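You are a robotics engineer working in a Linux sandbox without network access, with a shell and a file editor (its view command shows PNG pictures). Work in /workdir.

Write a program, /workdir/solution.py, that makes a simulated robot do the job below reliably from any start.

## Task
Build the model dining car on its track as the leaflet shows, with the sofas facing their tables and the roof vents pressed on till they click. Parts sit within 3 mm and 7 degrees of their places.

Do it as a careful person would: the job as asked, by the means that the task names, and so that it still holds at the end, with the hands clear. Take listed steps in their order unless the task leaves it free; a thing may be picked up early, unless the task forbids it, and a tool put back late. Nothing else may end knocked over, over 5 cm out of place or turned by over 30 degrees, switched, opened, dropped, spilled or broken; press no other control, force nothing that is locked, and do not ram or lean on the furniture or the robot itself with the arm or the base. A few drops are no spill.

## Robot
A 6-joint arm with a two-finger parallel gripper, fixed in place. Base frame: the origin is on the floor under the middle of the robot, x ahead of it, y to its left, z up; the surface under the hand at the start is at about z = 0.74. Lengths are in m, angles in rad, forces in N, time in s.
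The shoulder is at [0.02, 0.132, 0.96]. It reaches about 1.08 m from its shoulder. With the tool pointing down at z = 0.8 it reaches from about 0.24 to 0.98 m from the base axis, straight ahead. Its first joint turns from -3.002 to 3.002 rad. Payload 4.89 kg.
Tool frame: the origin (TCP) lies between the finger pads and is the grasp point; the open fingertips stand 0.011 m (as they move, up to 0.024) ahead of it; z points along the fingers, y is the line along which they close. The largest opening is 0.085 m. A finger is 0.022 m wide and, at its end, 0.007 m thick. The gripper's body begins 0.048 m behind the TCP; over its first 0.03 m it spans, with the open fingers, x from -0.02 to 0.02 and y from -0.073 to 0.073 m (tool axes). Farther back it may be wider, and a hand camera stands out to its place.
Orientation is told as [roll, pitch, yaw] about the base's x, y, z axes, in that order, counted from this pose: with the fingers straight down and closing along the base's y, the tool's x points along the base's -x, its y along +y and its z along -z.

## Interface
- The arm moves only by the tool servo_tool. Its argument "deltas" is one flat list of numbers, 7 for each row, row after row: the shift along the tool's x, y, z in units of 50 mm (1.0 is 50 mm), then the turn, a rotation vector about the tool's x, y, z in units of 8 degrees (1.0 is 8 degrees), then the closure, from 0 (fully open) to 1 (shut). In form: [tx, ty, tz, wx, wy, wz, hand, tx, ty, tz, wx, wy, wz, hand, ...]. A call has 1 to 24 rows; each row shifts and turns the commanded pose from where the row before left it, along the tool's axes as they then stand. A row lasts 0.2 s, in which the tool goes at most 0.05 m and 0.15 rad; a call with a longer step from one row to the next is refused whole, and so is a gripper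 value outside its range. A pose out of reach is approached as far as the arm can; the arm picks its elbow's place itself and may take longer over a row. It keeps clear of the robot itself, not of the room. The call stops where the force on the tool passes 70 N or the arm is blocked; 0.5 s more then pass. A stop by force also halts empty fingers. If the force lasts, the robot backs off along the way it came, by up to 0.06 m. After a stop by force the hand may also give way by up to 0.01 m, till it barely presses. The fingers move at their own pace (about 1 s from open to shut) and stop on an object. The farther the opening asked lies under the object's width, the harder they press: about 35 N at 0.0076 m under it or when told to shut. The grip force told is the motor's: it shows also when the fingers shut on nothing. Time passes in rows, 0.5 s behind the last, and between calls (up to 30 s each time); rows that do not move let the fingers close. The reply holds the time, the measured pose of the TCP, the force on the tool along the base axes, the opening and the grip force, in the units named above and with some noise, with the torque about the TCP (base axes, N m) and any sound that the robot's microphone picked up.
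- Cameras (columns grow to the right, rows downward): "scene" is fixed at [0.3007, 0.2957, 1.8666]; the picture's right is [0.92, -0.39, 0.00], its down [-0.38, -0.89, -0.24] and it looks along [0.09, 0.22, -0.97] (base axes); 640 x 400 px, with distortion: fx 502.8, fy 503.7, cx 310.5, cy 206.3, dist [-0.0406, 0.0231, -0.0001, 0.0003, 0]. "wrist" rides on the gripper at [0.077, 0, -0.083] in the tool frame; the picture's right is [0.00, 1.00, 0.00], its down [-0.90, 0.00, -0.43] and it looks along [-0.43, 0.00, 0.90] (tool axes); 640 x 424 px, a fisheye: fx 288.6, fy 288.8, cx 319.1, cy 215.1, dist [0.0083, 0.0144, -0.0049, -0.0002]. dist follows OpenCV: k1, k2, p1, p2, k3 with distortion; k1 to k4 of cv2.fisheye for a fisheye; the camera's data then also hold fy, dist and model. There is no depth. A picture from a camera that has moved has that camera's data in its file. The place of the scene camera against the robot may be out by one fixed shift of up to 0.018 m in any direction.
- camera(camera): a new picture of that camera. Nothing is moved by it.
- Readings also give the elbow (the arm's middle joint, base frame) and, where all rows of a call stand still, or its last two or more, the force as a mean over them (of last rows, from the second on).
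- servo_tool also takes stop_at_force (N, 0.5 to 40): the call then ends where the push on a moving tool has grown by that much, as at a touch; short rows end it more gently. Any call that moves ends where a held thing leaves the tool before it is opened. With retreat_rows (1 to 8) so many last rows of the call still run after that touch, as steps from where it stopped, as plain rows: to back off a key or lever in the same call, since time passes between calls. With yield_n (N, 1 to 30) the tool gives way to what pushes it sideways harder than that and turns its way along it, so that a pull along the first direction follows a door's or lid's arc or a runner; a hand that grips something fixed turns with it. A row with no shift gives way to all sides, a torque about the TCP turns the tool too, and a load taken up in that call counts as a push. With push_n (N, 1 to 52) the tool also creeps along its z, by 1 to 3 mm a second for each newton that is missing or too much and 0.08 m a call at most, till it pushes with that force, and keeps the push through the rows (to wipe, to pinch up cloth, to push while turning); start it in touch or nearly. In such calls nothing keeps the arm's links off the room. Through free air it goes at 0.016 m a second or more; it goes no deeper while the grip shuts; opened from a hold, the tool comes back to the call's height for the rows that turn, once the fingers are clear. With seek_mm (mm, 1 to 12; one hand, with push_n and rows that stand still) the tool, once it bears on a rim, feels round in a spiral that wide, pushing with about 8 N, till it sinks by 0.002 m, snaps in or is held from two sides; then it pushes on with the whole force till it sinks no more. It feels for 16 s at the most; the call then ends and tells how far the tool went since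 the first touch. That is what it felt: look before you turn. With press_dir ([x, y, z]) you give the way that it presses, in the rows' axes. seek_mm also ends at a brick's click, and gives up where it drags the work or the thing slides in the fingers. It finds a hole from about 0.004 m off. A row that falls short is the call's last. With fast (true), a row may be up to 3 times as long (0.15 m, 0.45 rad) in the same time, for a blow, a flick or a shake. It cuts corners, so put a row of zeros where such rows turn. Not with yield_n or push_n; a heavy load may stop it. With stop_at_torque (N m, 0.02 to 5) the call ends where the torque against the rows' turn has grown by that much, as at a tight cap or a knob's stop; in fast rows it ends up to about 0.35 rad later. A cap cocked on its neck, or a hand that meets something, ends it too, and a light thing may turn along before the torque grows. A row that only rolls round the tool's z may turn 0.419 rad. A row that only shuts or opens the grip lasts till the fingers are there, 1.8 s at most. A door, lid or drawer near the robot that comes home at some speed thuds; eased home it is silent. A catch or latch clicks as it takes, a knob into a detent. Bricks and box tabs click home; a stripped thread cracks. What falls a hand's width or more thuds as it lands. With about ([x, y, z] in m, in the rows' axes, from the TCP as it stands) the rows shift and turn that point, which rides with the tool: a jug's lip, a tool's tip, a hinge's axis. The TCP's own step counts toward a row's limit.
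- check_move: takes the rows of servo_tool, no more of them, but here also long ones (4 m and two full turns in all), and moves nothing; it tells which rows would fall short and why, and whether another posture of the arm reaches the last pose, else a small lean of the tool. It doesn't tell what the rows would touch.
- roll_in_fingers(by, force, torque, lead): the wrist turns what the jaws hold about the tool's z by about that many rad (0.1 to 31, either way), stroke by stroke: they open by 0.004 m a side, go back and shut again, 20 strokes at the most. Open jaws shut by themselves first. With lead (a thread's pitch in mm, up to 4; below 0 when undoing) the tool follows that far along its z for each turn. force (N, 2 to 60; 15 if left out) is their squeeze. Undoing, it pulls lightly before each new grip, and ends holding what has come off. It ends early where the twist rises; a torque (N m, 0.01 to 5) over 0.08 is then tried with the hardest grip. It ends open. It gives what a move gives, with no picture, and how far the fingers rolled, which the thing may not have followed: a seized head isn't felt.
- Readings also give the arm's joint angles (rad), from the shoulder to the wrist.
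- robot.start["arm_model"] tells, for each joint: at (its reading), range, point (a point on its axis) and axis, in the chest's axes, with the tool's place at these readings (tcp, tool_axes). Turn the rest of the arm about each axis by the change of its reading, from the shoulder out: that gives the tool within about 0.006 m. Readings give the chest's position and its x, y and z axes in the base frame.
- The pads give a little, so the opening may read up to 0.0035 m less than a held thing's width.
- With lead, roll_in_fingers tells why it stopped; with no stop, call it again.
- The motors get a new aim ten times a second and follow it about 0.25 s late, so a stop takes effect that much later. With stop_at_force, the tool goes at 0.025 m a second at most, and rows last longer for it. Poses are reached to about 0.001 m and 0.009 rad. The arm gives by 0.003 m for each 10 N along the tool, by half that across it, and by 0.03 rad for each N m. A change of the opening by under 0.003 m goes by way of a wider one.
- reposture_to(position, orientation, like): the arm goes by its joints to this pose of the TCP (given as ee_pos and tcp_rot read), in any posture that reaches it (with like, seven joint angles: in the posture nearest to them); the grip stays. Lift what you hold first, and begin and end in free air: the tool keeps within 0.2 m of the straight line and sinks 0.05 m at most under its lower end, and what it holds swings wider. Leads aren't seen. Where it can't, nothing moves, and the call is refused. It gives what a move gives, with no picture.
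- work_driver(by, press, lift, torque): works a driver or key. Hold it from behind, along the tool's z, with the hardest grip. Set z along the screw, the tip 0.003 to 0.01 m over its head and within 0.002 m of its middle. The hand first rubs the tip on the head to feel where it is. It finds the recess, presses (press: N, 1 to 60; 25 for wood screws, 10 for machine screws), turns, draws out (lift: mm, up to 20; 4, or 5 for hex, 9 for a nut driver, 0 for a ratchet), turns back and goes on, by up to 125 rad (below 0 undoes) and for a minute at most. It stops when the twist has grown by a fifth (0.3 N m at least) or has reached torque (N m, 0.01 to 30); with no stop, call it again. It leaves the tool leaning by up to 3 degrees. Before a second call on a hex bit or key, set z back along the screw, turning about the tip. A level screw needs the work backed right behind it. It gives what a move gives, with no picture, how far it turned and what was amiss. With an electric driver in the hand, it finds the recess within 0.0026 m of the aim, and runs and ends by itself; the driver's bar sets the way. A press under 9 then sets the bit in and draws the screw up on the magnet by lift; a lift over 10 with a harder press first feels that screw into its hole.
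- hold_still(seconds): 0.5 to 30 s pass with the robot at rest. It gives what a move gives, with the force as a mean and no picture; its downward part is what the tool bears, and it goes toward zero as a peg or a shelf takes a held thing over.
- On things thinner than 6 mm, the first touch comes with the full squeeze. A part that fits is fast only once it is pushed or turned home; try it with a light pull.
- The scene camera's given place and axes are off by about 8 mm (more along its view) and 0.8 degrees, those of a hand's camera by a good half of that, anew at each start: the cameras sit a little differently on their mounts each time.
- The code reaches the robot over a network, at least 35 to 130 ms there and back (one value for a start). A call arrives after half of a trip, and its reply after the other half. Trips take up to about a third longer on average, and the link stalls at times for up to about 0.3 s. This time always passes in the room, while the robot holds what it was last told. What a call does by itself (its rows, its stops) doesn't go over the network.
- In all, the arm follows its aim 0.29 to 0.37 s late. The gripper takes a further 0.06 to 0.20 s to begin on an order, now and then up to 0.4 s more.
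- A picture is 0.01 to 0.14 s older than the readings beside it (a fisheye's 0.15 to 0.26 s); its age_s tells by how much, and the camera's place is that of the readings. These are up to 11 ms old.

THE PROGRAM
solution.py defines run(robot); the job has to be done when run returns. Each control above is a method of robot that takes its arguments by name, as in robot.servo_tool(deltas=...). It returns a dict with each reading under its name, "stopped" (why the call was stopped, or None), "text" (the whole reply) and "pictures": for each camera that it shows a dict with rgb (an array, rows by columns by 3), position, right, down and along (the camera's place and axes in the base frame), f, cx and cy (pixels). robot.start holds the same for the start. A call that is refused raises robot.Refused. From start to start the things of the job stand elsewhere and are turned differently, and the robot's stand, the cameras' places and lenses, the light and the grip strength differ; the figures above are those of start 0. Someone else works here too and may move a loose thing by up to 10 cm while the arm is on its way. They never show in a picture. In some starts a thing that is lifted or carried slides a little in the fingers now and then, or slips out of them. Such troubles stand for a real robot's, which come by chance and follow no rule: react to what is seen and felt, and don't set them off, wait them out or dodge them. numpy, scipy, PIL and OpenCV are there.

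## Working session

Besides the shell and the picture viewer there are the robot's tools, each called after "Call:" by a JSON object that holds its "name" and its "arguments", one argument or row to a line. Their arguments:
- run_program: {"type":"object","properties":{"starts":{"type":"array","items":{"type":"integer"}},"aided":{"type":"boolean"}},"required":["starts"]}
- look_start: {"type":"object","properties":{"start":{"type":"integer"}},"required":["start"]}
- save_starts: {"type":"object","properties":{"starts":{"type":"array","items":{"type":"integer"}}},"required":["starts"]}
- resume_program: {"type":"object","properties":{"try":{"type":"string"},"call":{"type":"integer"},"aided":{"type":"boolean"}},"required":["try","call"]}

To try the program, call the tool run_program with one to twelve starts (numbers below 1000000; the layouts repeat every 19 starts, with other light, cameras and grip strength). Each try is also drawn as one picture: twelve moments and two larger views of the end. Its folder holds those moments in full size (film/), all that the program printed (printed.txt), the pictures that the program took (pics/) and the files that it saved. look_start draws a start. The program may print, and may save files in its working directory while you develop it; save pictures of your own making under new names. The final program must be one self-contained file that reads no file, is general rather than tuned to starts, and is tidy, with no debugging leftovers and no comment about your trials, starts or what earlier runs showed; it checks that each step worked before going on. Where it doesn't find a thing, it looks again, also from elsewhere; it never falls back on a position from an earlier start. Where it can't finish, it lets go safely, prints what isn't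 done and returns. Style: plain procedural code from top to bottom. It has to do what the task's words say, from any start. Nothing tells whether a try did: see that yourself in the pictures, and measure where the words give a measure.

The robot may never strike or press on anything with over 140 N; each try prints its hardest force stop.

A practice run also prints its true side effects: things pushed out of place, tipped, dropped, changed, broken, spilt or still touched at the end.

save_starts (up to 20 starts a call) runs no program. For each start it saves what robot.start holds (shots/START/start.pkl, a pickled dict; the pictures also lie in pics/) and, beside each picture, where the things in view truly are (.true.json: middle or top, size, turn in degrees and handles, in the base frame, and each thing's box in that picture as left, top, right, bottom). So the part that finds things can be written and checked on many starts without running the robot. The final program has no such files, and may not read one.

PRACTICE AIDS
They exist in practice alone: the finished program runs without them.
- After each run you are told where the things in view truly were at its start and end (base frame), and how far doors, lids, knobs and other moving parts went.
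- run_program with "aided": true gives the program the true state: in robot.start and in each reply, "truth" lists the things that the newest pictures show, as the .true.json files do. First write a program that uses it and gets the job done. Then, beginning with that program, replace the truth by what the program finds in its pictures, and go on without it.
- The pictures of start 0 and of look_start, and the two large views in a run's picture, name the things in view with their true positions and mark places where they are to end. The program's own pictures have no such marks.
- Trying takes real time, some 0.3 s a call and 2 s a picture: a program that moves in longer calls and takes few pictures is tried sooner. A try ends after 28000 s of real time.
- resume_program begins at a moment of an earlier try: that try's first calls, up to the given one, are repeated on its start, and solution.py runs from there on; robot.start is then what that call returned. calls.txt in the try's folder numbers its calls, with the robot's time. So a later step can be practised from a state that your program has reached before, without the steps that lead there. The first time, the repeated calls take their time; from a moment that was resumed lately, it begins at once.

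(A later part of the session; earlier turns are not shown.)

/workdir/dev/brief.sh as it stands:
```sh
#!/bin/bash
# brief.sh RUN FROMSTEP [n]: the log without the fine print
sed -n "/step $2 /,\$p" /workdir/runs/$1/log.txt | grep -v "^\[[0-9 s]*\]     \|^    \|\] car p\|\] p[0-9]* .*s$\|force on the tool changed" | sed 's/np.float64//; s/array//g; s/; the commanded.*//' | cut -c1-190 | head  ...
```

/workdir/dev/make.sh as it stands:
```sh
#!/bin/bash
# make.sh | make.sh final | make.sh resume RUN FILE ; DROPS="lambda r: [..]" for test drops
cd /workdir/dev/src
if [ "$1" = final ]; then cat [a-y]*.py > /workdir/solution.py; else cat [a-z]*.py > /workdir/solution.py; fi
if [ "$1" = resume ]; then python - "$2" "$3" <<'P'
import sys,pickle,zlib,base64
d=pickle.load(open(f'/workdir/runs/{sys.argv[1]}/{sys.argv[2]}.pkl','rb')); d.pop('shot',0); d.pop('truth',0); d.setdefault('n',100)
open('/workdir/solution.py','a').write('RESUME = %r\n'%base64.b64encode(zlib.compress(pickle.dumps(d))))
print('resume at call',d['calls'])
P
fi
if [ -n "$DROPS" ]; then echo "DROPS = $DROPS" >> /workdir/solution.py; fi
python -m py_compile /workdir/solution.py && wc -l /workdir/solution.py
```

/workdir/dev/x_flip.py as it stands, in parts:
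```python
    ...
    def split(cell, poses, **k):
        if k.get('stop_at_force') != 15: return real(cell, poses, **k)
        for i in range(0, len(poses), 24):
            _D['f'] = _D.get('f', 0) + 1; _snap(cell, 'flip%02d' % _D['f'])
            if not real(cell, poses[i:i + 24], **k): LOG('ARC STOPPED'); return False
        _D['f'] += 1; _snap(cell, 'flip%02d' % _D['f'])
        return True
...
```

View /tmp/a.png

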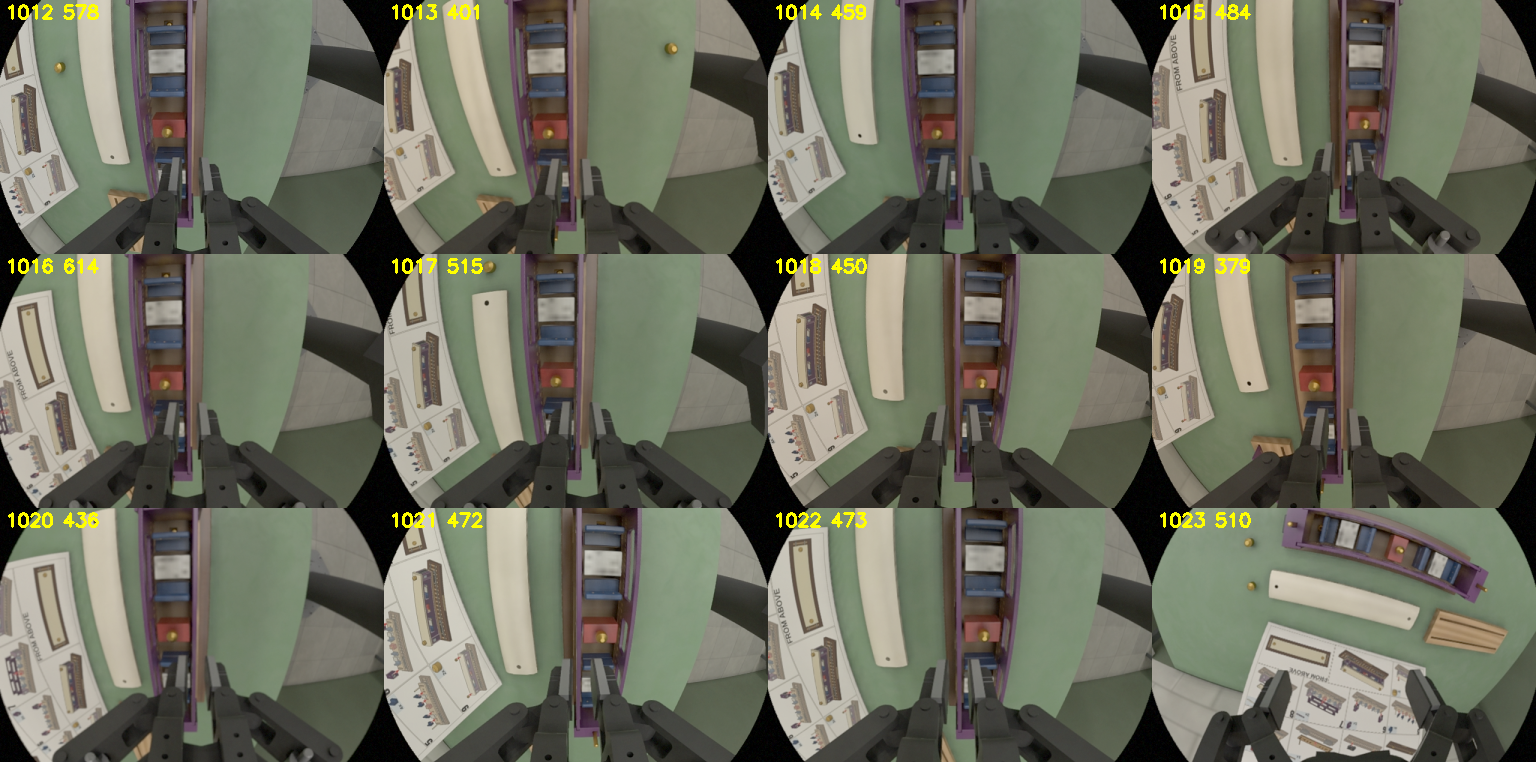

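```bash
cd /workdir; cat runs/024_start20/printed.txt | tail -8; dev/brief.sh 024_start20 10 40 | cut -c1-200; cat dev/src/d_tumbled.py
```

```text
The table: it slipped out of the fingers.
The end: it slipped out of the fingers.
The end: it slipped out of the fingers.
The wall: it would not go in.
The wall: it slipped out of the fingers.
The wall: it would not go in.
The wall: the arm did not get to where it had to go.
Not finished: no wall was found. Not in place: wall, wall, roof, vent, vent
[267 620s] ===== step 10 end (137.5, 0, 53, 3.141592653589793) real 768
[270 626s] found end [ 583.1  -197.56  740.42  119.74] tilt 0 TRUE d [-0.1 -0.7 -0.4] yaw -60.0 tilt 0
[270 626s] grip of 12 0.0s ('fit', [-240.0, -0.0], 58, 69, ([ 0.  ,  0.  , 49.24]), 'cost 2.7', 'stretch 449')
[279 645s] pick p064 gap 57.9 F [0.09 0.1  0.01] [-0.03  0.    0.14  0.   -5.    0.  ] TRUE d [-0.3 -0.9 -0.4] yaw -60.0 tilt 0
[283 658s] in hand p065 [ 0.08  0.27  0.03  0.42 -1.55 -1.47] gap 57.9  TRUE d [-0.53 -0.74  0.17] tilt 0
[284 661s] hover [-0.52  0.3  77.97  3.59 -2.55  1.73] TRUE d [-0.4 -0.6 -0.3] yaw 90.0 tilt 0
[292 684s] lower -> -0.13
[295 688s] CHECK p066 end True vs seat [ 0.06  0.38 -6.53] TRUE d [-0.5 -0.2 -0.4] yaw 89.0 tilt 0
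[295 688s] ===== step 11 end (-137.5, 0, 53, 0) real 849
[299 696s] found end [ 612.95 -405.51  740.42  111.25] tilt 0 TRUE d [-0.7 -0.6 -0.4] yaw -69.0 tilt 0
[299 696s] grip of 12 0.0s ('fit', [-249.0, -0.0], 58, 69, ([ 0.  ,  0.  , 49.24]), 'cost 2.8', 'stretch 577')
[306 713s] pick p068 gap 58.1 F [0.13 0.09 0.13] [-0.63  0.    0.33  0.    0.    0.  ] TRUE d [ 0.4 -0.6 -0.4] yaw -69.0 tilt 0
[307 715s] STOPPED stopped in row 8: the held thing left the tool
[307 715s] MISHAP end it slipped out of the fingers (next t15) tool [ 614.07 -356.19  848.2   -71.6 ] line ['insert', 'insert', 'travel', 'g', 'g', 'follow', 'note_reading', 'note_reading']
[318 742s] LOCATE p069-072 41s [ 613.87 -355.59  798.62  108.4 ] -> (([ 595.83, -412.41,  790.34,  103.2 ]), 'tilt 180', (1.8691534320439092), 'TRUE d [-0.3 -0.6 -0.4] yaw -77.0 tilt 0')
[318 742s] found end [ 595.83 -412.41  790.34  103.2 ] tilt 180 TRUE d [-0.3 -0.6 -0.4] yaw -77.0 tilt 0
[318 742s] grip of 440 0.1s ('SHIFT', [-167.0, 30.0], 29, np.int64(40), ([-2.  ,  2.63, 12.  ]), 'cost 5.3', 'stretch 658')
[326 777s] pick p073 gap 28.8 F [-0.06  0.09  0.27] [ 0.05  0.    0.5  -0.    0.   -0.  ] TRUE d [-0.3 -0.5 -0.4] yaw -77.0 tilt 0
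[327 783s] STOPPED stopped in row 19: the held thing left the tool
[327 783s] MISHAP end it slipped out of the fingers (next t16) tool [ 602.27 -397.99  847.2    23.3 ] line ['g', 'set_down', 'travel', 'g', 'g', 'follow', 'note_reading', 'note_reading']
[337 810s] LOCATE p074-077 46s [ 591.43 -400.46  851.85  113.25] -> (([ 640.9 , -383.95,  740.44,  -73.87]), 'tilt 0', (1.7408704781856335), 'TRUE d [ 0.7 -4.  -0.4] yaw -74.0 tilt 0')
[337 810s] found end [ 640.9  -383.95  740.44  -73.87] tilt 0 TRUE d [ 0.7 -4.  -0.4] yaw -74.0 tilt 0
[337 810s] grip of 12 0.0s ('fit', [-74.0, 0.0], 58, 69, ([ 0.  ,  0.  , 49.24]), 'cost 0.5', 'stretch 588')
[344 838s] pick p078 gap 57.9 F [ 0.12  0.   -0.01] [-0.31  0.   -0.09  0.    2.    0.  ] TRUE d [ 0.4 -4.1 -0.4] yaw -74.0 tilt 0
[347 848s] in hand p079 [-0.14 -0.03  0.03 -0.13 -1.14 -0.23] gap 57.9  TRUE d [-3.26 -0.25 -0.06] tilt 0
[349 852s] hover [-0.11 -0.22 77.09 -4.87  0.86 -0.94] TRUE d [-0.2  2.7 -0.5] yaw 89.0 tilt 0
[357 876s] lower -> 0.19
[360 879s] CHECK p080 end True vs seat [ 0.46  0.54 -4.22] TRUE d [-0.4  3.2 -0.4] yaw 90.0 tilt 0
[360 879s] ===== step 12 wall (0, 23.55, 53, 0) real 1093
[369 900s] found wall [726.92 423.47 746.42  84.58] tilt 0 TRUE d [ 0.1 -0.5 -0.2] yaw -95.0 tilt 0
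[369 900s] grip of 20 0.1s ('fit', [85.0, -0.0], 4, 15, ([ 0.  ,  0.  , 55.19]), 'cost 1.1', 'stretch 684')
[375 912s] pick p084 gap 3.4 F [ 0.    0.11 -0.03] [ 0.08  0.   -0.61  0.   -4.    0.  ] TRUE d [ 0.4 -0.5 -0.2] yaw -95.0 tilt 0
[378 923s] in hand p085 [-0.    0.19  0.   -0.03 -0.3  -0.75] gap 4.1  TRUE d [-0.5  -0.66  4.  ] tilt 0
[381 929s] level wall [-0.01 -0.    3.9   0.   -0.   -0.  ]
[382 930s] hover [-0.34  0.08 51.9  -0.04 -0.69 -1.  ] TRUE d [-0.6 -0.6 -0.1] yaw 90.0 tilt 0
[384 934s] lower -> 48.90
[386 936s] in hand p086 [-0.    0.05  0.   -0.02 -0.27 -0.04] gap 4.1  TRUE d [-0.69 -0.85  0.49] tilt 1
[389 943s] level wall [ 0.  0. -0. -0.  0.  0.]
[390 945s] hover [ 0.67  0.52 52.7   4.95 -4.41  6.08] TRUE d [-1.2 -0.5 -0.9] yaw 90.0 tilt 0
[392 948s] lower -> 49.60
# ---------------------------------------------------------------- finding a part that has fallen

def main_colours(kind):
    """What a part's main body may look like: a white one is grey in the shade."""
    return [WHITE, GREY] if WHITE in SHAPES[kind]['main'] else SHAPES[kind]['main']


def stray_view(cell, picture, kind):
    """The picture with its shadows weakened, and with known things of the kind's main colour HIDDEN."""
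    image, labels = picture['image'], picture['labels'].copy()
    colours = [WHITE, GREY, DARK] if WHITE in SHAPES[kind]['main'] else SHAPES[kind]['main']
    for thing in cell['things']:
        if colour_share(cell, picture, thing)[0]:
            alike = None if thing['kind'] == 'leaflet' else colours
            labels[silhouette(cell, picture, thing, alike, margin=3)] = HIDDEN
    grey = image.mean(2, keepdims=True)
    return dict(picture, labels=labels, image=150 * (image - grey) / (grey + 13) + image / 2)


def stray_patches(cell, view, kind, point):
    """The patches of the kind's main colour, as their points on the level plane through the point, nearest first."""
    model = SHAPES[kind]
    span = 1.2 * (camera_pose(cell, view)[2, 3] - point[2]) + model['radius']
    step = span / 350
    labels = plan_view(cell, view, point - span, point + span, point[2], step)
    mask = np.isin(labels, main_colours(kind)).astype(np.uint8)
    speck, join = (np.ones((2 * int(size / step) + 3,) * 2) for size in (model['radius'] / 100, model['radius'] / 2.5))
    mask = cv2.morphologyEx(mask, cv2.MORPH_OPEN, speck)
    count, patches = cv2.connectedComponents(cv2.morphologyEx(mask, cv2.MORPH_CLOSE, join[:21, :21]))
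    patches = [point[:2] - span + np.argwhere(patches == i)[:, ::-1] * step for i in range(1, count)]
    sides = np.sort(np.ptp(model['corners'], axis=0))
    patches = [patch for patch in patches if len(patch) * step ** 2 > 0.25 * sides[0] * sides[2]
               and np.ptp(patch, axis=0).max() < 3.5 * sides[2]]
    return sorted(patches, key=lambda patch: np.linalg.norm(patch.mean(0) - point[:2]))


def grazing_planes(eye, patch, z):
    """Planes through the eye that touch the patch from all sides, as normals and offsets."""
    angles = np.arange(16) * np.pi / 8
    directions = np.c_[np.cos(angles), np.sin(angles)]
    normals = np.c_[directions * (eye[2] - z), ((patch - eye[:2]) @ directions.T).max(0)]
    normals /= np.linalg.norm(normals, axis=1, keepdims=True)
    return np.c_[normals, normals @ eye]


def likely_poses(cell, views, kind, spot):
    """Some quite different poses in which the part covers the stray patch at the spot, and little else."""
    model = SHAPES[kind]
    planes = [grazing_planes(camera_pose(cell, view)[:3, 3], patch, spot[2])
              for view in views for patch in stray_patches(cell, view, kind, spot)[:1]]
    if len(planes) < 2:
        return []
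    normals, offsets = np.vstack(planes)[:, :3], np.vstack(planes)[:, 3]
    body = np.vstack([part['corners'] for part in model['solids'] if part['colour'] in model['main']])
    corners = body[ConvexHull(body).vertices]
    middle, half = (body.max(0) + body.min(0)) / 2, np.ptp(body, axis=0) / 2
    outline = corners[np.unique((corners @ Rotation.random(40, random_state=0).apply((1, 0, 0)).T).argmax(0))]
    outline = np.vstack([outline * (share, 1, 1) for share in ((1, 0.6, 0.2) if half[0] > 50 else (1,))]) - middle
    costs = [sum(cv2.distanceTransform(off.astype(np.uint8), cv2.DIST_L2, 3).clip(0, 25) / 2 for off in (
        ~np.isin(view['labels'], [HIDDEN, *main_colours(kind)]), view['labels'] == GREEN)) for view in views]

    def misfit(turns, shifts):
        points = shifts[:, None] + outline @ turns.inv().as_matrix()
        total = (offsets - (points @ normals.T).max(1)).clip(0).mean(1)
        total += (cell['table'] - points[..., 2].min(1)).clip(0) / 2
        for view, cost in zip(views, costs):
            pixels = project(cell, view, points.reshape(-1, 3)).reshape(len(points), -1, 2).astype(np.float32)
            total += cv2.remap(cost, pixels, None, cv2.INTER_LINEAR).mean(1) / len(views)
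        return total

    turns, poses = Rotation.random(3000, random_state=0), []
    shifts = (offsets - (outline @ turns.inv().as_matrix() @ normals.T).max(1)) @ np.linalg.pinv(normals).T
    errors, random = misfit(turns, shifts), np.random.default_rng(0)
    for _ in range(12):
        turn, shift = turns[errors.argmin()], shifts[errors.argmin()]
        errors[(turns * turn.inv()).magnitude() < 0.7] = np.inf
        spread = np.diag([*np.full(3, model['radius'] / 8), 0.2, 0.2, 0.2]) ** 2
        for _ in range(25):
            nudges = random.multivariate_normal(np.zeros(6), spread, 150)
            best = nudges[misfit(turn * Rotation.from_rotvec(nudges[:, 3:]), shift + nudges[:, :3]).argsort()[:15]]
            turn, shift = turn * Rotation.from_rotvec(best.mean(0)[3:]), shift + best.mean(0)[:3]
            spread = 0.25 * spread + 0.75 * best.T @ best / len(best)
        poses.append(rigid(shift, turn.as_rotvec()) @ at(*-middle))
    return poses


def turned_over(kind, pose):
    """The part about the same middle, turned by quarter turns; a long one by half turns."""
    corners = np.vstack([part['corners'] for part in SHAPES[kind]['solids'] if part['colour'] in SHAPES[kind]['main']])
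    middle = (corners.min(0) + corners.max(0)) / 2
    turns = Rotation.create_group('O' if SHAPES[kind]['radius'] < 35 else 'D2').as_rotvec()
    return [pose @ rigid(middle, turn) @ at(*-middle) for turn in turns]


def laid_flat(cell, kind, pose):
    """The pose nearest to this one in which the part rests on one of its sides on the table."""
    corners, axis = SHAPES[kind]['corners'], abs(pose[2, :3]).argmax()
    turn = Rotation.align_vectors([(0, 0, np.sign(pose[2, axis]))], [pose[:3, axis]])[0]
    middle = apply(pose, corners.mean(0))
    flat = rigid(middle, turn.as_rotvec()) @ at(*-middle) @ pose
    return at(z=cell['table'] - (flat[2, 3] if flat[2, 2] > 0.9 else apply(flat, corners)[:, 2].min())) @ flat


def colour_match(cell, view, thing):
    """The share of the thing in view that shows its main colour just where its shape has that."""
    model = SHAPES[thing['kind']]
    points = model['cloud'][len(model['corners']):]
    points = points[::len(points) // 300 + 1]
    eye = apply(inverse(thing['pose']), camera_pose(cell, view)[:3, 3])
    labels = labels_at(cell, view, thing, apply(thing['pose'], points))
    expected = cast(model['solids'], eye, points - eye)[1]
    agree = np.isin(expected, model['main']) == np.isin(labels, main_colours(thing['kind']))
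    return agree[labels != HIDDEN].sum() / ((labels != HIDDEN).sum() + 1)


def judged(cell, views, kind, pose, spread, bonus=1.0):
    """The part as it fits the views near this pose, with a score that is low if they don't bear it out."""
    thing = dict(kind=kind, pose=pose, placed=False)
    for reaches in ((6, 4), (3, 2, 1.5)):
        thing['pose'], quality = fit_edges(cell, views, thing, spread, reaches)
    overlap, match = (np.mean([measure(cell, view, thing) for view in views])
                      for measure in (colour_overlap, colour_match))
    sunk = cell['table'] - apply(thing['pose'], SHAPES[kind]['corners'])[:, 2].min()
    on_its_head = kind == 'wall' and thing['pose'][2, 2] < -0.9
    floats = sunk < -3.2 and all(gap_between(thing, other) > 3.2 for other in cell['things'])
    weight = bonus - 0.12 * on_its_head - 0.15 * floats if quality > 0.45 and overlap > 0.33 and sunk < 4 else 0.5
    return dict(thing, pose=at(z=max(sunk, 0)) @ thing['pose'], score=weight * (quality + (overlap + match) / 2))


def best_fit(cell, views, kind, last_pose, poses):
    """The part in the pose, near one of these, that the views bear out best.

    It counts as a little likelier that it lies as it last did, or flat on the table.
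    """
    turn = 3 / SHAPES[kind]['radius']
    free, level = (3, 3, 3, 0.1, 0.1, turn), (3, 3, 0, 0, 0, turn)
    options = [judged(cell, views, kind, last_pose, free, 1.05)]
    options += [judged(cell, views, kind, pose, free) for pose in poses]
    for option in sorted(options, key=lambda thing: -thing['score'])[:1 if turn > 0.05 else 3]:
        options += [judged(cell, views, kind, pose, free) for pose in turned_over(kind, option['pose'])]
    for option in sorted(options, key=lambda thing: -thing['score'])[:8]:
        options.append(judged(cell, views, kind, laid_flat(cell, kind, option['pose']), level, 1.1))
    return max(options, key=lambda thing: thing['score'])


def nearest_of(cell, kind, pose, within=20):
    near = [thing for thing in things_of(cell, kind) if apart(thing['pose'], pose) < within]
    return min(near, key=lambda thing: apart(thing['pose'], pose), default=None)


def locate(cell, kind, last_pose):
    """Look from three sides for a part that may lie any way up near this pose, and add it to the things."""
    point = np.append(last_pose[:2, 3], cell['table'] + 20)
    picture = overview(cell, point)
    patches = stray_patches(cell, stray_view(cell, picture, kind), kind, point)[:3] if picture else []
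    finds = [(dict(score=0), [])]
    for spot in [*(np.append(patch.mean(0), point[2]) for patch in patches), point]:
        yaws = neutral_yaw(spot) + 0.4 * np.sin(2 * cell['tries']) + np.array([0, 0.4, -0.4])
        pictures = [look_from(cell, views_of(spot, 125 + 0.7 * SHAPES[kind]['radius'], yaws + turn, (0.15, 0.5, -0.5)))
                    for turn in (-2.1, 0, 2.1)]
        if pictures := list(filter(None, pictures)):
            views = [stray_view(cell, picture, kind) for picture in pictures]
            finds.append((best_fit(cell, views, kind, last_pose, likely_poses(cell, views, kind, spot)), pictures))
            if finds[-1][0]['score'] > 1.3:
                break
    thing, pictures = max(finds, key=lambda find: find[0]['score'])
    if thing['score'] < 1:
        return None
    if kind == 'vent':
        thing['pose'] = thing['pose'] @ at(yaw=heading(thing['pose'][2]))
    cell['things'].append(thing)
    for picture in pictures:
        update_things(cell, picture)
    return nearest_of(cell, kind, thing['pose'])
```

```bash
cd /workdir; head -5 runs/038_start1015/calls.txt | cut -c1-250; grep -c . runs/038_start1015/calls.txt; ls runs/038_start1015/pics/*.png | sed 's/.*\///;s/_wrist.png//' | tr '\n' ' '; echo; ls runs/038_start1016/pics/*.png | sed 's/.*\///;s/_wrist.png//' | tr '\n' ' '
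```

```text
1 3.0 s servo_tool
2 3.1 s camera
3 6.0 s servo_tool
4 7.4 s servo_tool
5 7.5 s camera
505
000_scene.png 000 002 006 008 011 013 016 020 023 028 031 035 039 044 052 061 067 073 083 091 095 100 106 114 118 122 129 136 140 144 153 167 172 176 179 182 184 186 192 201 211 215 219 221 223 226 230 238 245 248 253 261 272 274 277 279 283 292 302 306 311 319 325 331 335 340 347 353 357 361 367 382 385 389 397 412 416 419 422 427 435 450 453 456 459 463 471 484 487 490 493 497 502 512 515 520 528 540 544 551 
000_scene.png 000 002 006 009 012 014 018 022 025 029 032 036 040 045 055 063 067 072 080 087 091 096 106 113 117 122 129 143 146 148 150 156 164 171 174 179 184 191 196 201 211 213 216 218 224 230 235 242 245 250 262 268 271 276 285 287 290 292 296 305 316 319 321 323 329 337 340 343 345 350 358 364 368 372 386 390 397 405 408 411 413 415 419 423 426 428 430 434 442 451 454 456 458 463 472 478 481 486 493 508 511 515 525 540 543 546 549 553 560 575 579 582 585 589 600 614 619 622 625 629 634 644 648 652 659 673 677 683 
```

```bash
cd /workdir; python - <<'EOF'
import re,glob,numpy as np,collections
n=collections.Counter(); 
for f in sorted(glob.glob('runs/0[23][0-9]_start*/log.txt')):
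    if int(f[5:8])<25: continue
    prev=''
    for l in open(f):
        m=re.search(r'found (\w+) .* tilt (\d+) TRUE d \[(.*?)\] yaw (\S+) tilt (\d+)',l)
        if m and 'LOCATE' in prev:
            d=np.array(m[3].split(),float); n[m[1]]+=1
            if np.linalg.norm(d)>2.5: print(f[5:18],l.strip()[:150])
        prev=l
print(n)
EOF
cat > /tmp/v3.py <<'EOF'
import sys,cv2,numpy as np
ims=[]
for a in sys.argv[2:]:
    s,n=a.split(':'); im=cv2.imread(f'/workdir/runs/{sys.argv[1]}_start{s}/pics/{int(n):03d}_wrist.png'); im=(255*(im/255.)**.65).astype(np.uint8); cv2.putText(im,a,(10,25),0,.8,(0,255,255),2); ims.append(cv2.resize(im,None,fx=.7,fy=.7,interpolation=cv2.INTER_AREA))
ims+=[ims[0]*0]*(-len(ims)%4); cv2.imwrite('/tmp/a.png',np.vstack([np.hstack(ims[i:i+4]) for i in range(0,len(ims),4)]))
EOF
python /tmp/v3.py 038 1015:{144,153,167,172,176,179,182,184,186,192,201,211,215,219,221,223}
```

```text
025_start39/l [390 953s] found wall [693.13 257.77 742.04  86.93] tilt 11 TRUE d [-4.5  0.7 -1.4] yaw -93.0 tilt 0
025_start39/l [474 1154s] found vent [ 549.03 -240.5   755.35 -140.94] tilt 180 TRUE d [ 65.  477.5 118.1] yaw -69.0 tilt 0
025_start39/l [498 1222s] found vent [ 559.4  -247.43  748.77  -58.45] tilt 79 TRUE d [ 58.4 478.2 115.7] yaw -69.0 tilt 0
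025_start39/l [520 1284s] found vent [ 554.48 -239.41  740.45   95.62] tilt 0 TRUE d [ 59.5 476.4 118.1] yaw -69.0 tilt 0
025_start43/l [628 1486s] found vent [445.58 643.03 745.48 -27.81] tilt 2 TRUE d [-0.4  0.9 -5.9] yaw 167.0 tilt 180
025_start43/l [717 1646s] found vent [215.65 552.76 745.64 -58.66] tilt 1 TRUE d [-0.6  1.1 -6.1] yaw -1.0 tilt 180
025_start43/l [805 1802s] found vent [216.52 553.17 745.37 -12.58] tilt 2 TRUE d [-0.2  0.8 -5.8] yaw -112.0 tilt 180
025_start43/l [895 1958s] found vent [217.46 553.11 745.16  11.45] tilt 2 TRUE d [-0.2  0.9 -5.6] yaw 157.0 tilt 180
025_start43/l [981 2112s] found vent [216.36 551.79 745.38 -44.99] tilt 2 TRUE d [-0.2  1.1 -5.8] yaw 40.0 tilt 180
025_start43/l [1061 2261s] found vent [216.54 553.04 745.32 -67.94] tilt 2 TRUE d [-0.5  0.8 -5.8] yaw -68.0 tilt 180
025_start43/l [1137 2398s] found vent [214.51 554.16 745.28 -17.76] tilt 3 TRUE d [-0.2  0.7 -5.7] yaw -159.0 tilt 180
025_start43/l [1216 2547s] found vent [216.92 552.92 745.32 -37.71] tilt 2 TRUE d [-0.7  0.9 -5.8] yaw 83.0 tilt 180
025_start43/l [1283 2674s] found vent [216.49 552.52 745.29 -50.72] tilt 3 TRUE d [-0.3  1.2 -5.7] yaw -23.0 tilt 180
025_start43/l [1359 2810s] found vent [216.92 553.21 745.23 -50.56] tilt 2 TRUE d [-0.7  0.6 -4.7] yaw -138.0 tilt 179
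025_start43/l [1436 2949s] found vent [216.7  722.13 745.14  28.09] tilt 1 TRUE d [-0.6  0.9 -4.6] yaw 113.0 tilt 179
025_start43/l [1514 3090s] found vent [ 215.62  553.79  745.27 -178.9 ] tilt 0 TRUE d [-0.6  1.2 -4.7] yaw 23.0 tilt 179
025_start43/l [1596 3237s] found vent [216.76 553.09 745.44   1.82] tilt 2 TRUE d [-0.5  0.9 -5.9] yaw -83.0 tilt 180
025_start44/l [59 145s] found bogie [ 88.44 478.43 740.44  94.85] tilt 0 TRUE d [ 0.6 -1.4 -2.7] yaw -85.0 tilt 0
025_start45/l [700 1813s] found vent [ 676.16  316.49  740.54 -105.77] tilt 0 TRUE d [-143.2   92.5  118. ] yaw 173.0 tilt 0
025_start47/l [533 1311s] found vent [ 547.35  182.38  740.27 -153.99] tilt 0 TRUE d [-208.4  349.6  118.3] yaw 59.0 tilt 0
025_start54/l [54 124s] found bogie [ 470.46 -242.5   740.61 -107.19] tilt 0 TRUE d [ 0.5  1.5 -2.9] yaw -107.0 tilt 0
027_start54/l [58 125s] found wall [604.04 370.3  742.51 -85.84] tilt 59 TRUE d [ 1.8  1.1 -2.3] yaw -86.0 tilt 61
027_start54/l [67 167s] found wall [604.2  370.42 742.47 -85.83] tilt 59 TRUE d [ 1.6  1.  -2.3] yaw -86.0 tilt 61
028_start54/l [59 125s] found wall [603.49 370.83 742.49 -85.91] tilt 59 TRUE d [ 1.3  0.6 -2.2] yaw -86.0 tilt 61
031_start53/l [88 195s] found floor [456.02 425.03 756.08  68.76] tilt 6 TRUE d [ 1.   1.  -2.4] yaw 69.0 tilt 6
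031_start53/l [102 256s] found floor [ 456.14  425.11  755.96 -111.28] tilt 6 TRUE d [ 0.9  0.9 -2.2] yaw 69.0 tilt 6
031_start53/l [538 1272s] found vent [637.29 209.35 749.15  -3.01] tilt 90 TRUE d [-222.9  393.3  116.9] yaw -74.0 tilt 0
031_start53/l [555 1326s] found vent [638.28 209.13 748.91  -3.82] tilt 78 TRUE d [-224.   393.4  115.5] yaw -74.0 tilt 0
031_start53/l [578 1388s] found vent [ 629.39  207.87  740.6  -153.92] tilt 0 TRUE d [-222.4  395.1  118. ] yaw -74.0 tilt 0
031_start56/l [633 1487s] found vent [557.2  384.13 740.6  -77.58] tilt 0 TRUE d [151.8  31.9  -1. ] yaw -105.0 tilt 0
031_start59/l [116 327s] found bogie [154.46 689.62 740.53  75.03] tilt 0 TRUE d [-1.5 -0.6 -2.8] yaw 75.0 tilt 0
031_start59/l [300 845s] found sofa [338.33 515.65 793.2  -43.56] tilt 62 TRUE d [-3.2  2.4  2. ] yaw -120.0 tilt 90
031_start59/l [664 1774s] found vent [623.05 392.89 740.53 -85.72] tilt 0 TRUE d [-90.  -54.9 118. ] yaw 155.0 tilt 0
031_start59/l [683 1825s] found vent [609.79 337.83 749.08 -61.84] tilt 90 TRUE d [-73.3  -6.4 116.9] yaw 155.0 tilt 0
031_start59/l [698 1879s] found vent [628.04 343.31 749.08 106.52] tilt 90 TRUE d [-92.9 -12.4 116.9] yaw 155.0 tilt 0
031_start59/l [713 1926s] found vent [639.19 345.29 748.87 -79.65] tilt 78 TRUE d [-104.9  -14.5  115.6] yaw 155.0 tilt 0
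031_start59/l [737 1996s] found vent [ 663.    352.7   740.53 -176.  ] tilt 0 TRUE d [-130.   -14.7  118. ] yaw 155.0 tilt 0
031_start69/l [526 1282s] found roof [536.25 681.57 749.16 137.64] tilt 6 TRUE d [-0.8 -1.1 -9.5] yaw 138.0 tilt 180
032_start74/l [596 1422s] found vent [855.38 -40.03 745.39 -27.37] tilt 36 TRUE d [ 1.5 -2.  -3.4] yaw 9.0 tilt 138
032_start74/l [652 1580s] found vent [818.65 -80.55 748.52  -9.5 ] tilt 74 TRUE d [-0.6 -0.6 -2.6] yaw 78.0 tilt 86
032_start75/l [82 192s] found bogie [ 321.1   620.03  769.43 -118.2 ] tilt 0 TRUE d [-0.1 -0.1 -2.7] yaw 62.0 tilt 0
032_start78/l [60 160s] found bogie [637.11 285.16 740.55  64.17] tilt 0 TRUE d [-1.1 -0.2 -2.9] yaw 64.0 tilt 0
032_start80/l [537 1300s] found roof [575.95 562.44 743.4  135.14] tilt 6 TRUE d [-0.5  0.  -2.7] yaw -45.0 tilt 0
032_start80/l [626 1542s] found vent [337.75 432.97 740.43 -61.91] tilt 0 TRUE d [195.3 -25.  118.1] yaw 48.0 tilt 0
032_start82/l [67 151s] found bogie [160.67 503.01 740.13 107.83] tilt 0 TRUE d [ 0.3 -1.  -2.4] yaw -72.0 tilt 0
032_start82/l [82 199s] found bogie [123.21 554.41 740.13 -73.97] tilt 0 TRUE d [ 0.8 -0.4 -2.4] yaw -74.0 tilt 0
034_start85/l [58 138s] found bogie [ 633.27  120.01  740.35 -105.86] tilt 0 TRUE d [-0.3  1.  -2.7] yaw 74.0 tilt 0
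034_start86/l [547 1257s] found vent [385.78 250.84 754.32 167.96] tilt 140 TRUE d [114.9  49.2 117.4] yaw -104.0 tilt 0
034_start86/l [574 1327s] found vent [391.77 239.12 748.95 138.61] tilt 90 TRUE d [109.8  57.  117.1] yaw -104.0 tilt 0
034_start86/l [602 1397s] found vent [402.49 225.6  740.4  147.39] tilt 0 TRUE d [ 93.5  75.4 118.2] yaw -104.0 tilt 0
036_start100/ [62 131s] found bogie [207.35 756.75 740.34 165.57] tilt 0 TRUE d [-0.3 -0.7 -2.6] yaw 166.0 tilt 0
036_start101/ [923 1984s] found vent [239.17 359.89 755.41 149.64] tilt 180 TRUE d [222.8 -20.9 118. ] yaw 165.0 tilt 0
036_start101/ [953 2054s] found vent [242.94 388.05 748.97 -43.39] tilt 87 TRUE d [224.5 -54.2 116.7] yaw 165.0 tilt 0
036_start101/ [981 2118s] found vent [244.23 389.58 740.51   1.33] tilt 0 TRUE d [217.8 -50.6 118. ] yaw 165.0 tilt 0
036_start102/ [592 1190s] found vent [431.68 651.66 740.43 179.75] tilt 0 TRUE d [ 101.3 -243.7  118.1] yaw 141.0 tilt 0
036_start102/ [611 1235s] found vent [364.95 664.85 748.73 147.89] tilt 78 TRUE d [ 161.9 -253.   115.8] yaw 141.0 tilt 0
036_start102/ [628 1287s] found vent [ 381.73  664.26  742.61 -163.57] tilt 14 TRUE d [ 149.6 -256.8  116.2] yaw 141.0 tilt 0
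036_start102/ [643 1322s] found vent [385.39 661.52 745.93 -57.4 ] tilt 40 TRUE d [ 150.2 -257.6  114.4] yaw 141.0 tilt 0
036_start102/ [669 1379s] found vent [435.76 674.28 755.33   5.7 ] tilt 180 TRUE d [  97.2 -266.3  118.1] yaw 141.0 tilt 0
036_start102/ [698 1447s] found vent [444.4  673.32 748.92 -11.89] tilt 86 TRUE d [  95.9 -266.9  116.5] yaw 141.0 tilt 0
036_start102/ [725 1508s] found vent [452.07 661.37 740.43 -89.99] tilt 0 TRUE d [  80.9 -253.4  118.1] yaw 141.0 tilt 0
036_start104/ [83 162s] found bogie [172.4  539.53 740.38   0.01] tilt 0 TRUE d [ 0.6 -0.5 -2.7] yaw -180.0 tilt 0
036_start104/ [730 1486s] found vent [ 255.9   529.52  748.79 -152.72] tilt 84 TRUE d [ 270.5 -193.9  116.4] yaw -117.0 tilt 0
036_start104/ [759 1548s] found vent [ 199.84  518.95  748.93 -166.99] tilt 90 TRUE d [ 325.9 -181.6  117.1] yaw -117.0 tilt 0
036_start104/ [790 1615s] found vent [206.79 524.47 740.38  10.09] tilt 0 TRUE d [ 326.2 -185.5  118.2] yaw -117.0 tilt 0
036_start106/ [70 144s] found bogie [ 29.15 651.9  740.26 162.4 ] tilt 0 TRUE d [-0.2  0.1 -2.6] yaw 162.0 tilt 0
036_start98/l [606 1364s] found wall [805.84 362.61 755.87 -90.14] tilt 82 TRUE d [-0.3  0.3  2.6] yaw -90.0 tilt 90
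036_start99/l [614 1318s] found vent [512.68 208.09 740.37 -60.15] tilt 0 TRUE d [ 19.3 200.9 118.2] yaw 99.0 tilt 0
Counter({'wall': 130, 'sofa': 82, 'vent': 66, 'roof': 52, 'table': 42, 'floor': 26, 'counter': 26, 'end': 24, 'bogie': 14})
```

View /tmp/a.png

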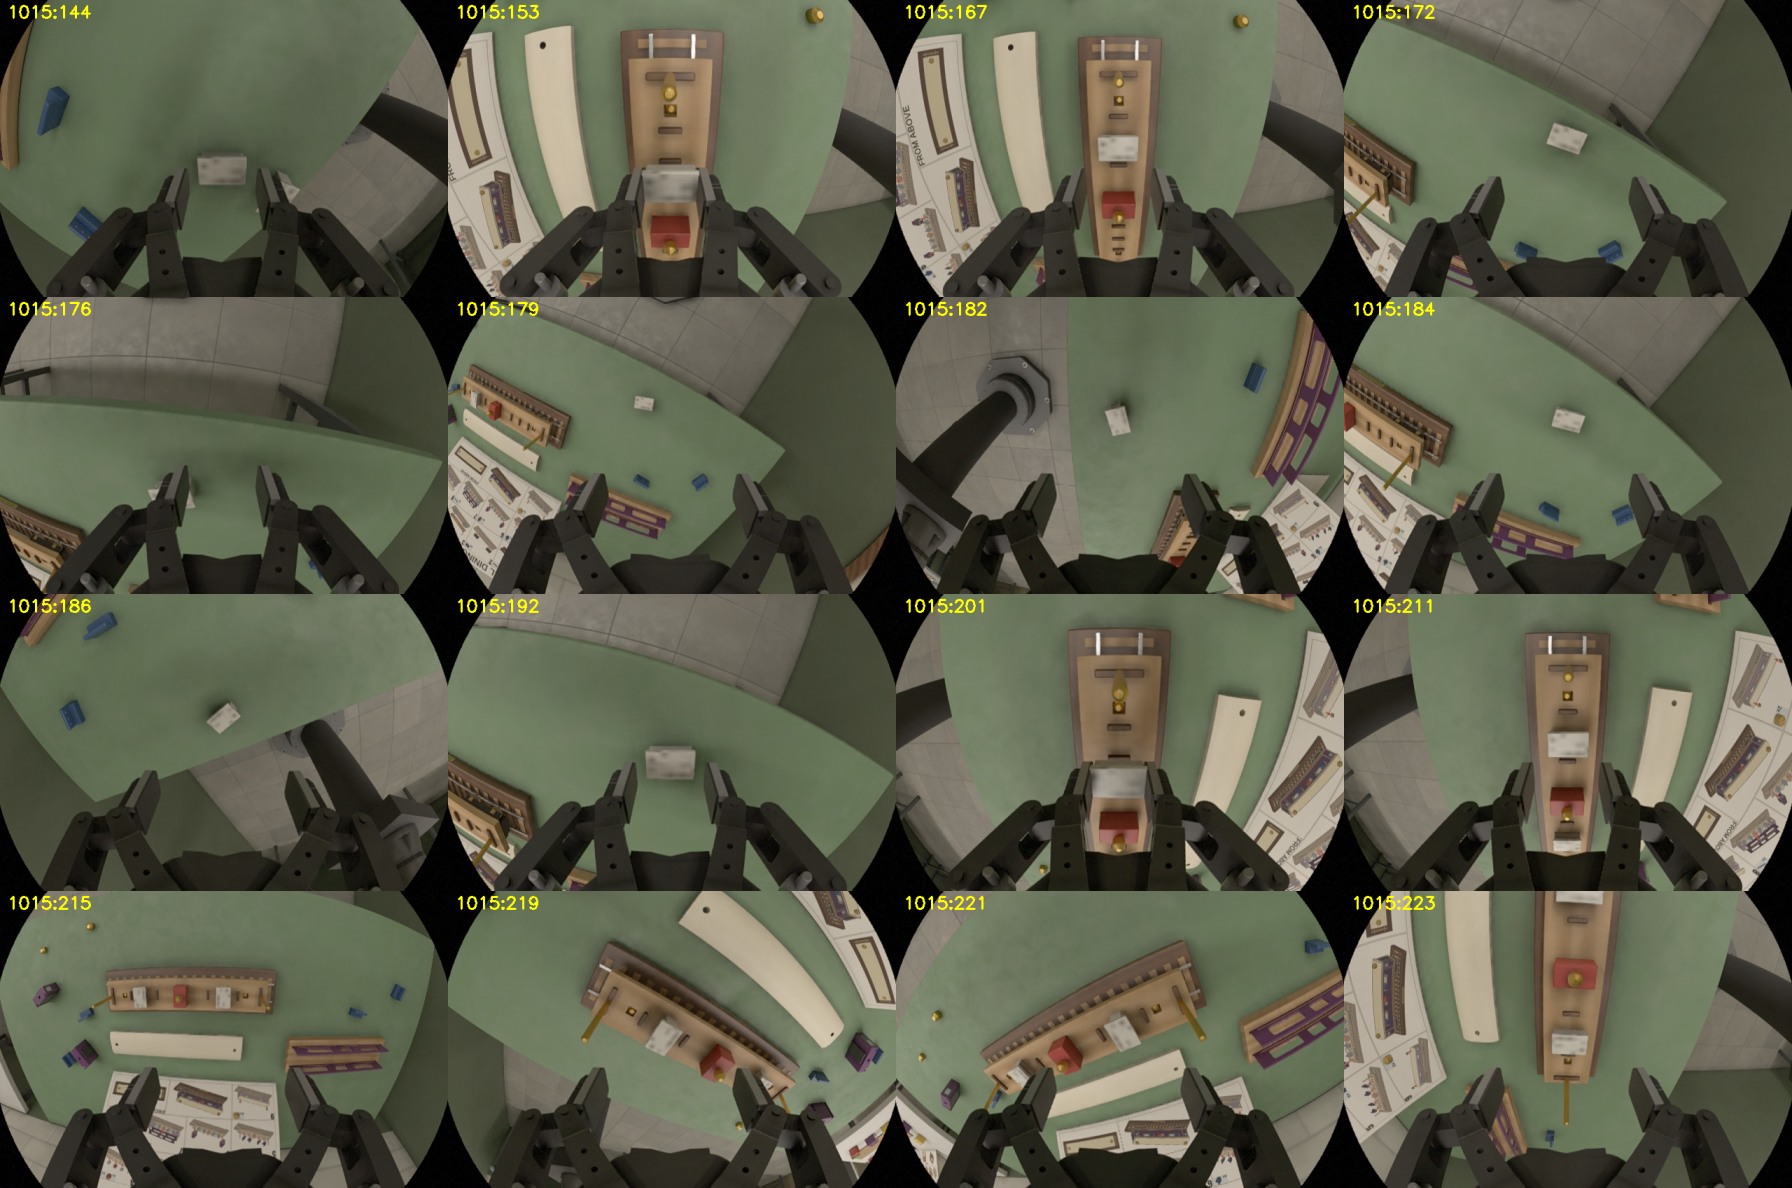

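```bash
cd /workdir; DROPS='lambda r: r.choice(17,3,replace=False).tolist()' dev/make.sh
```

```text
1986 /workdir/solution.py
```

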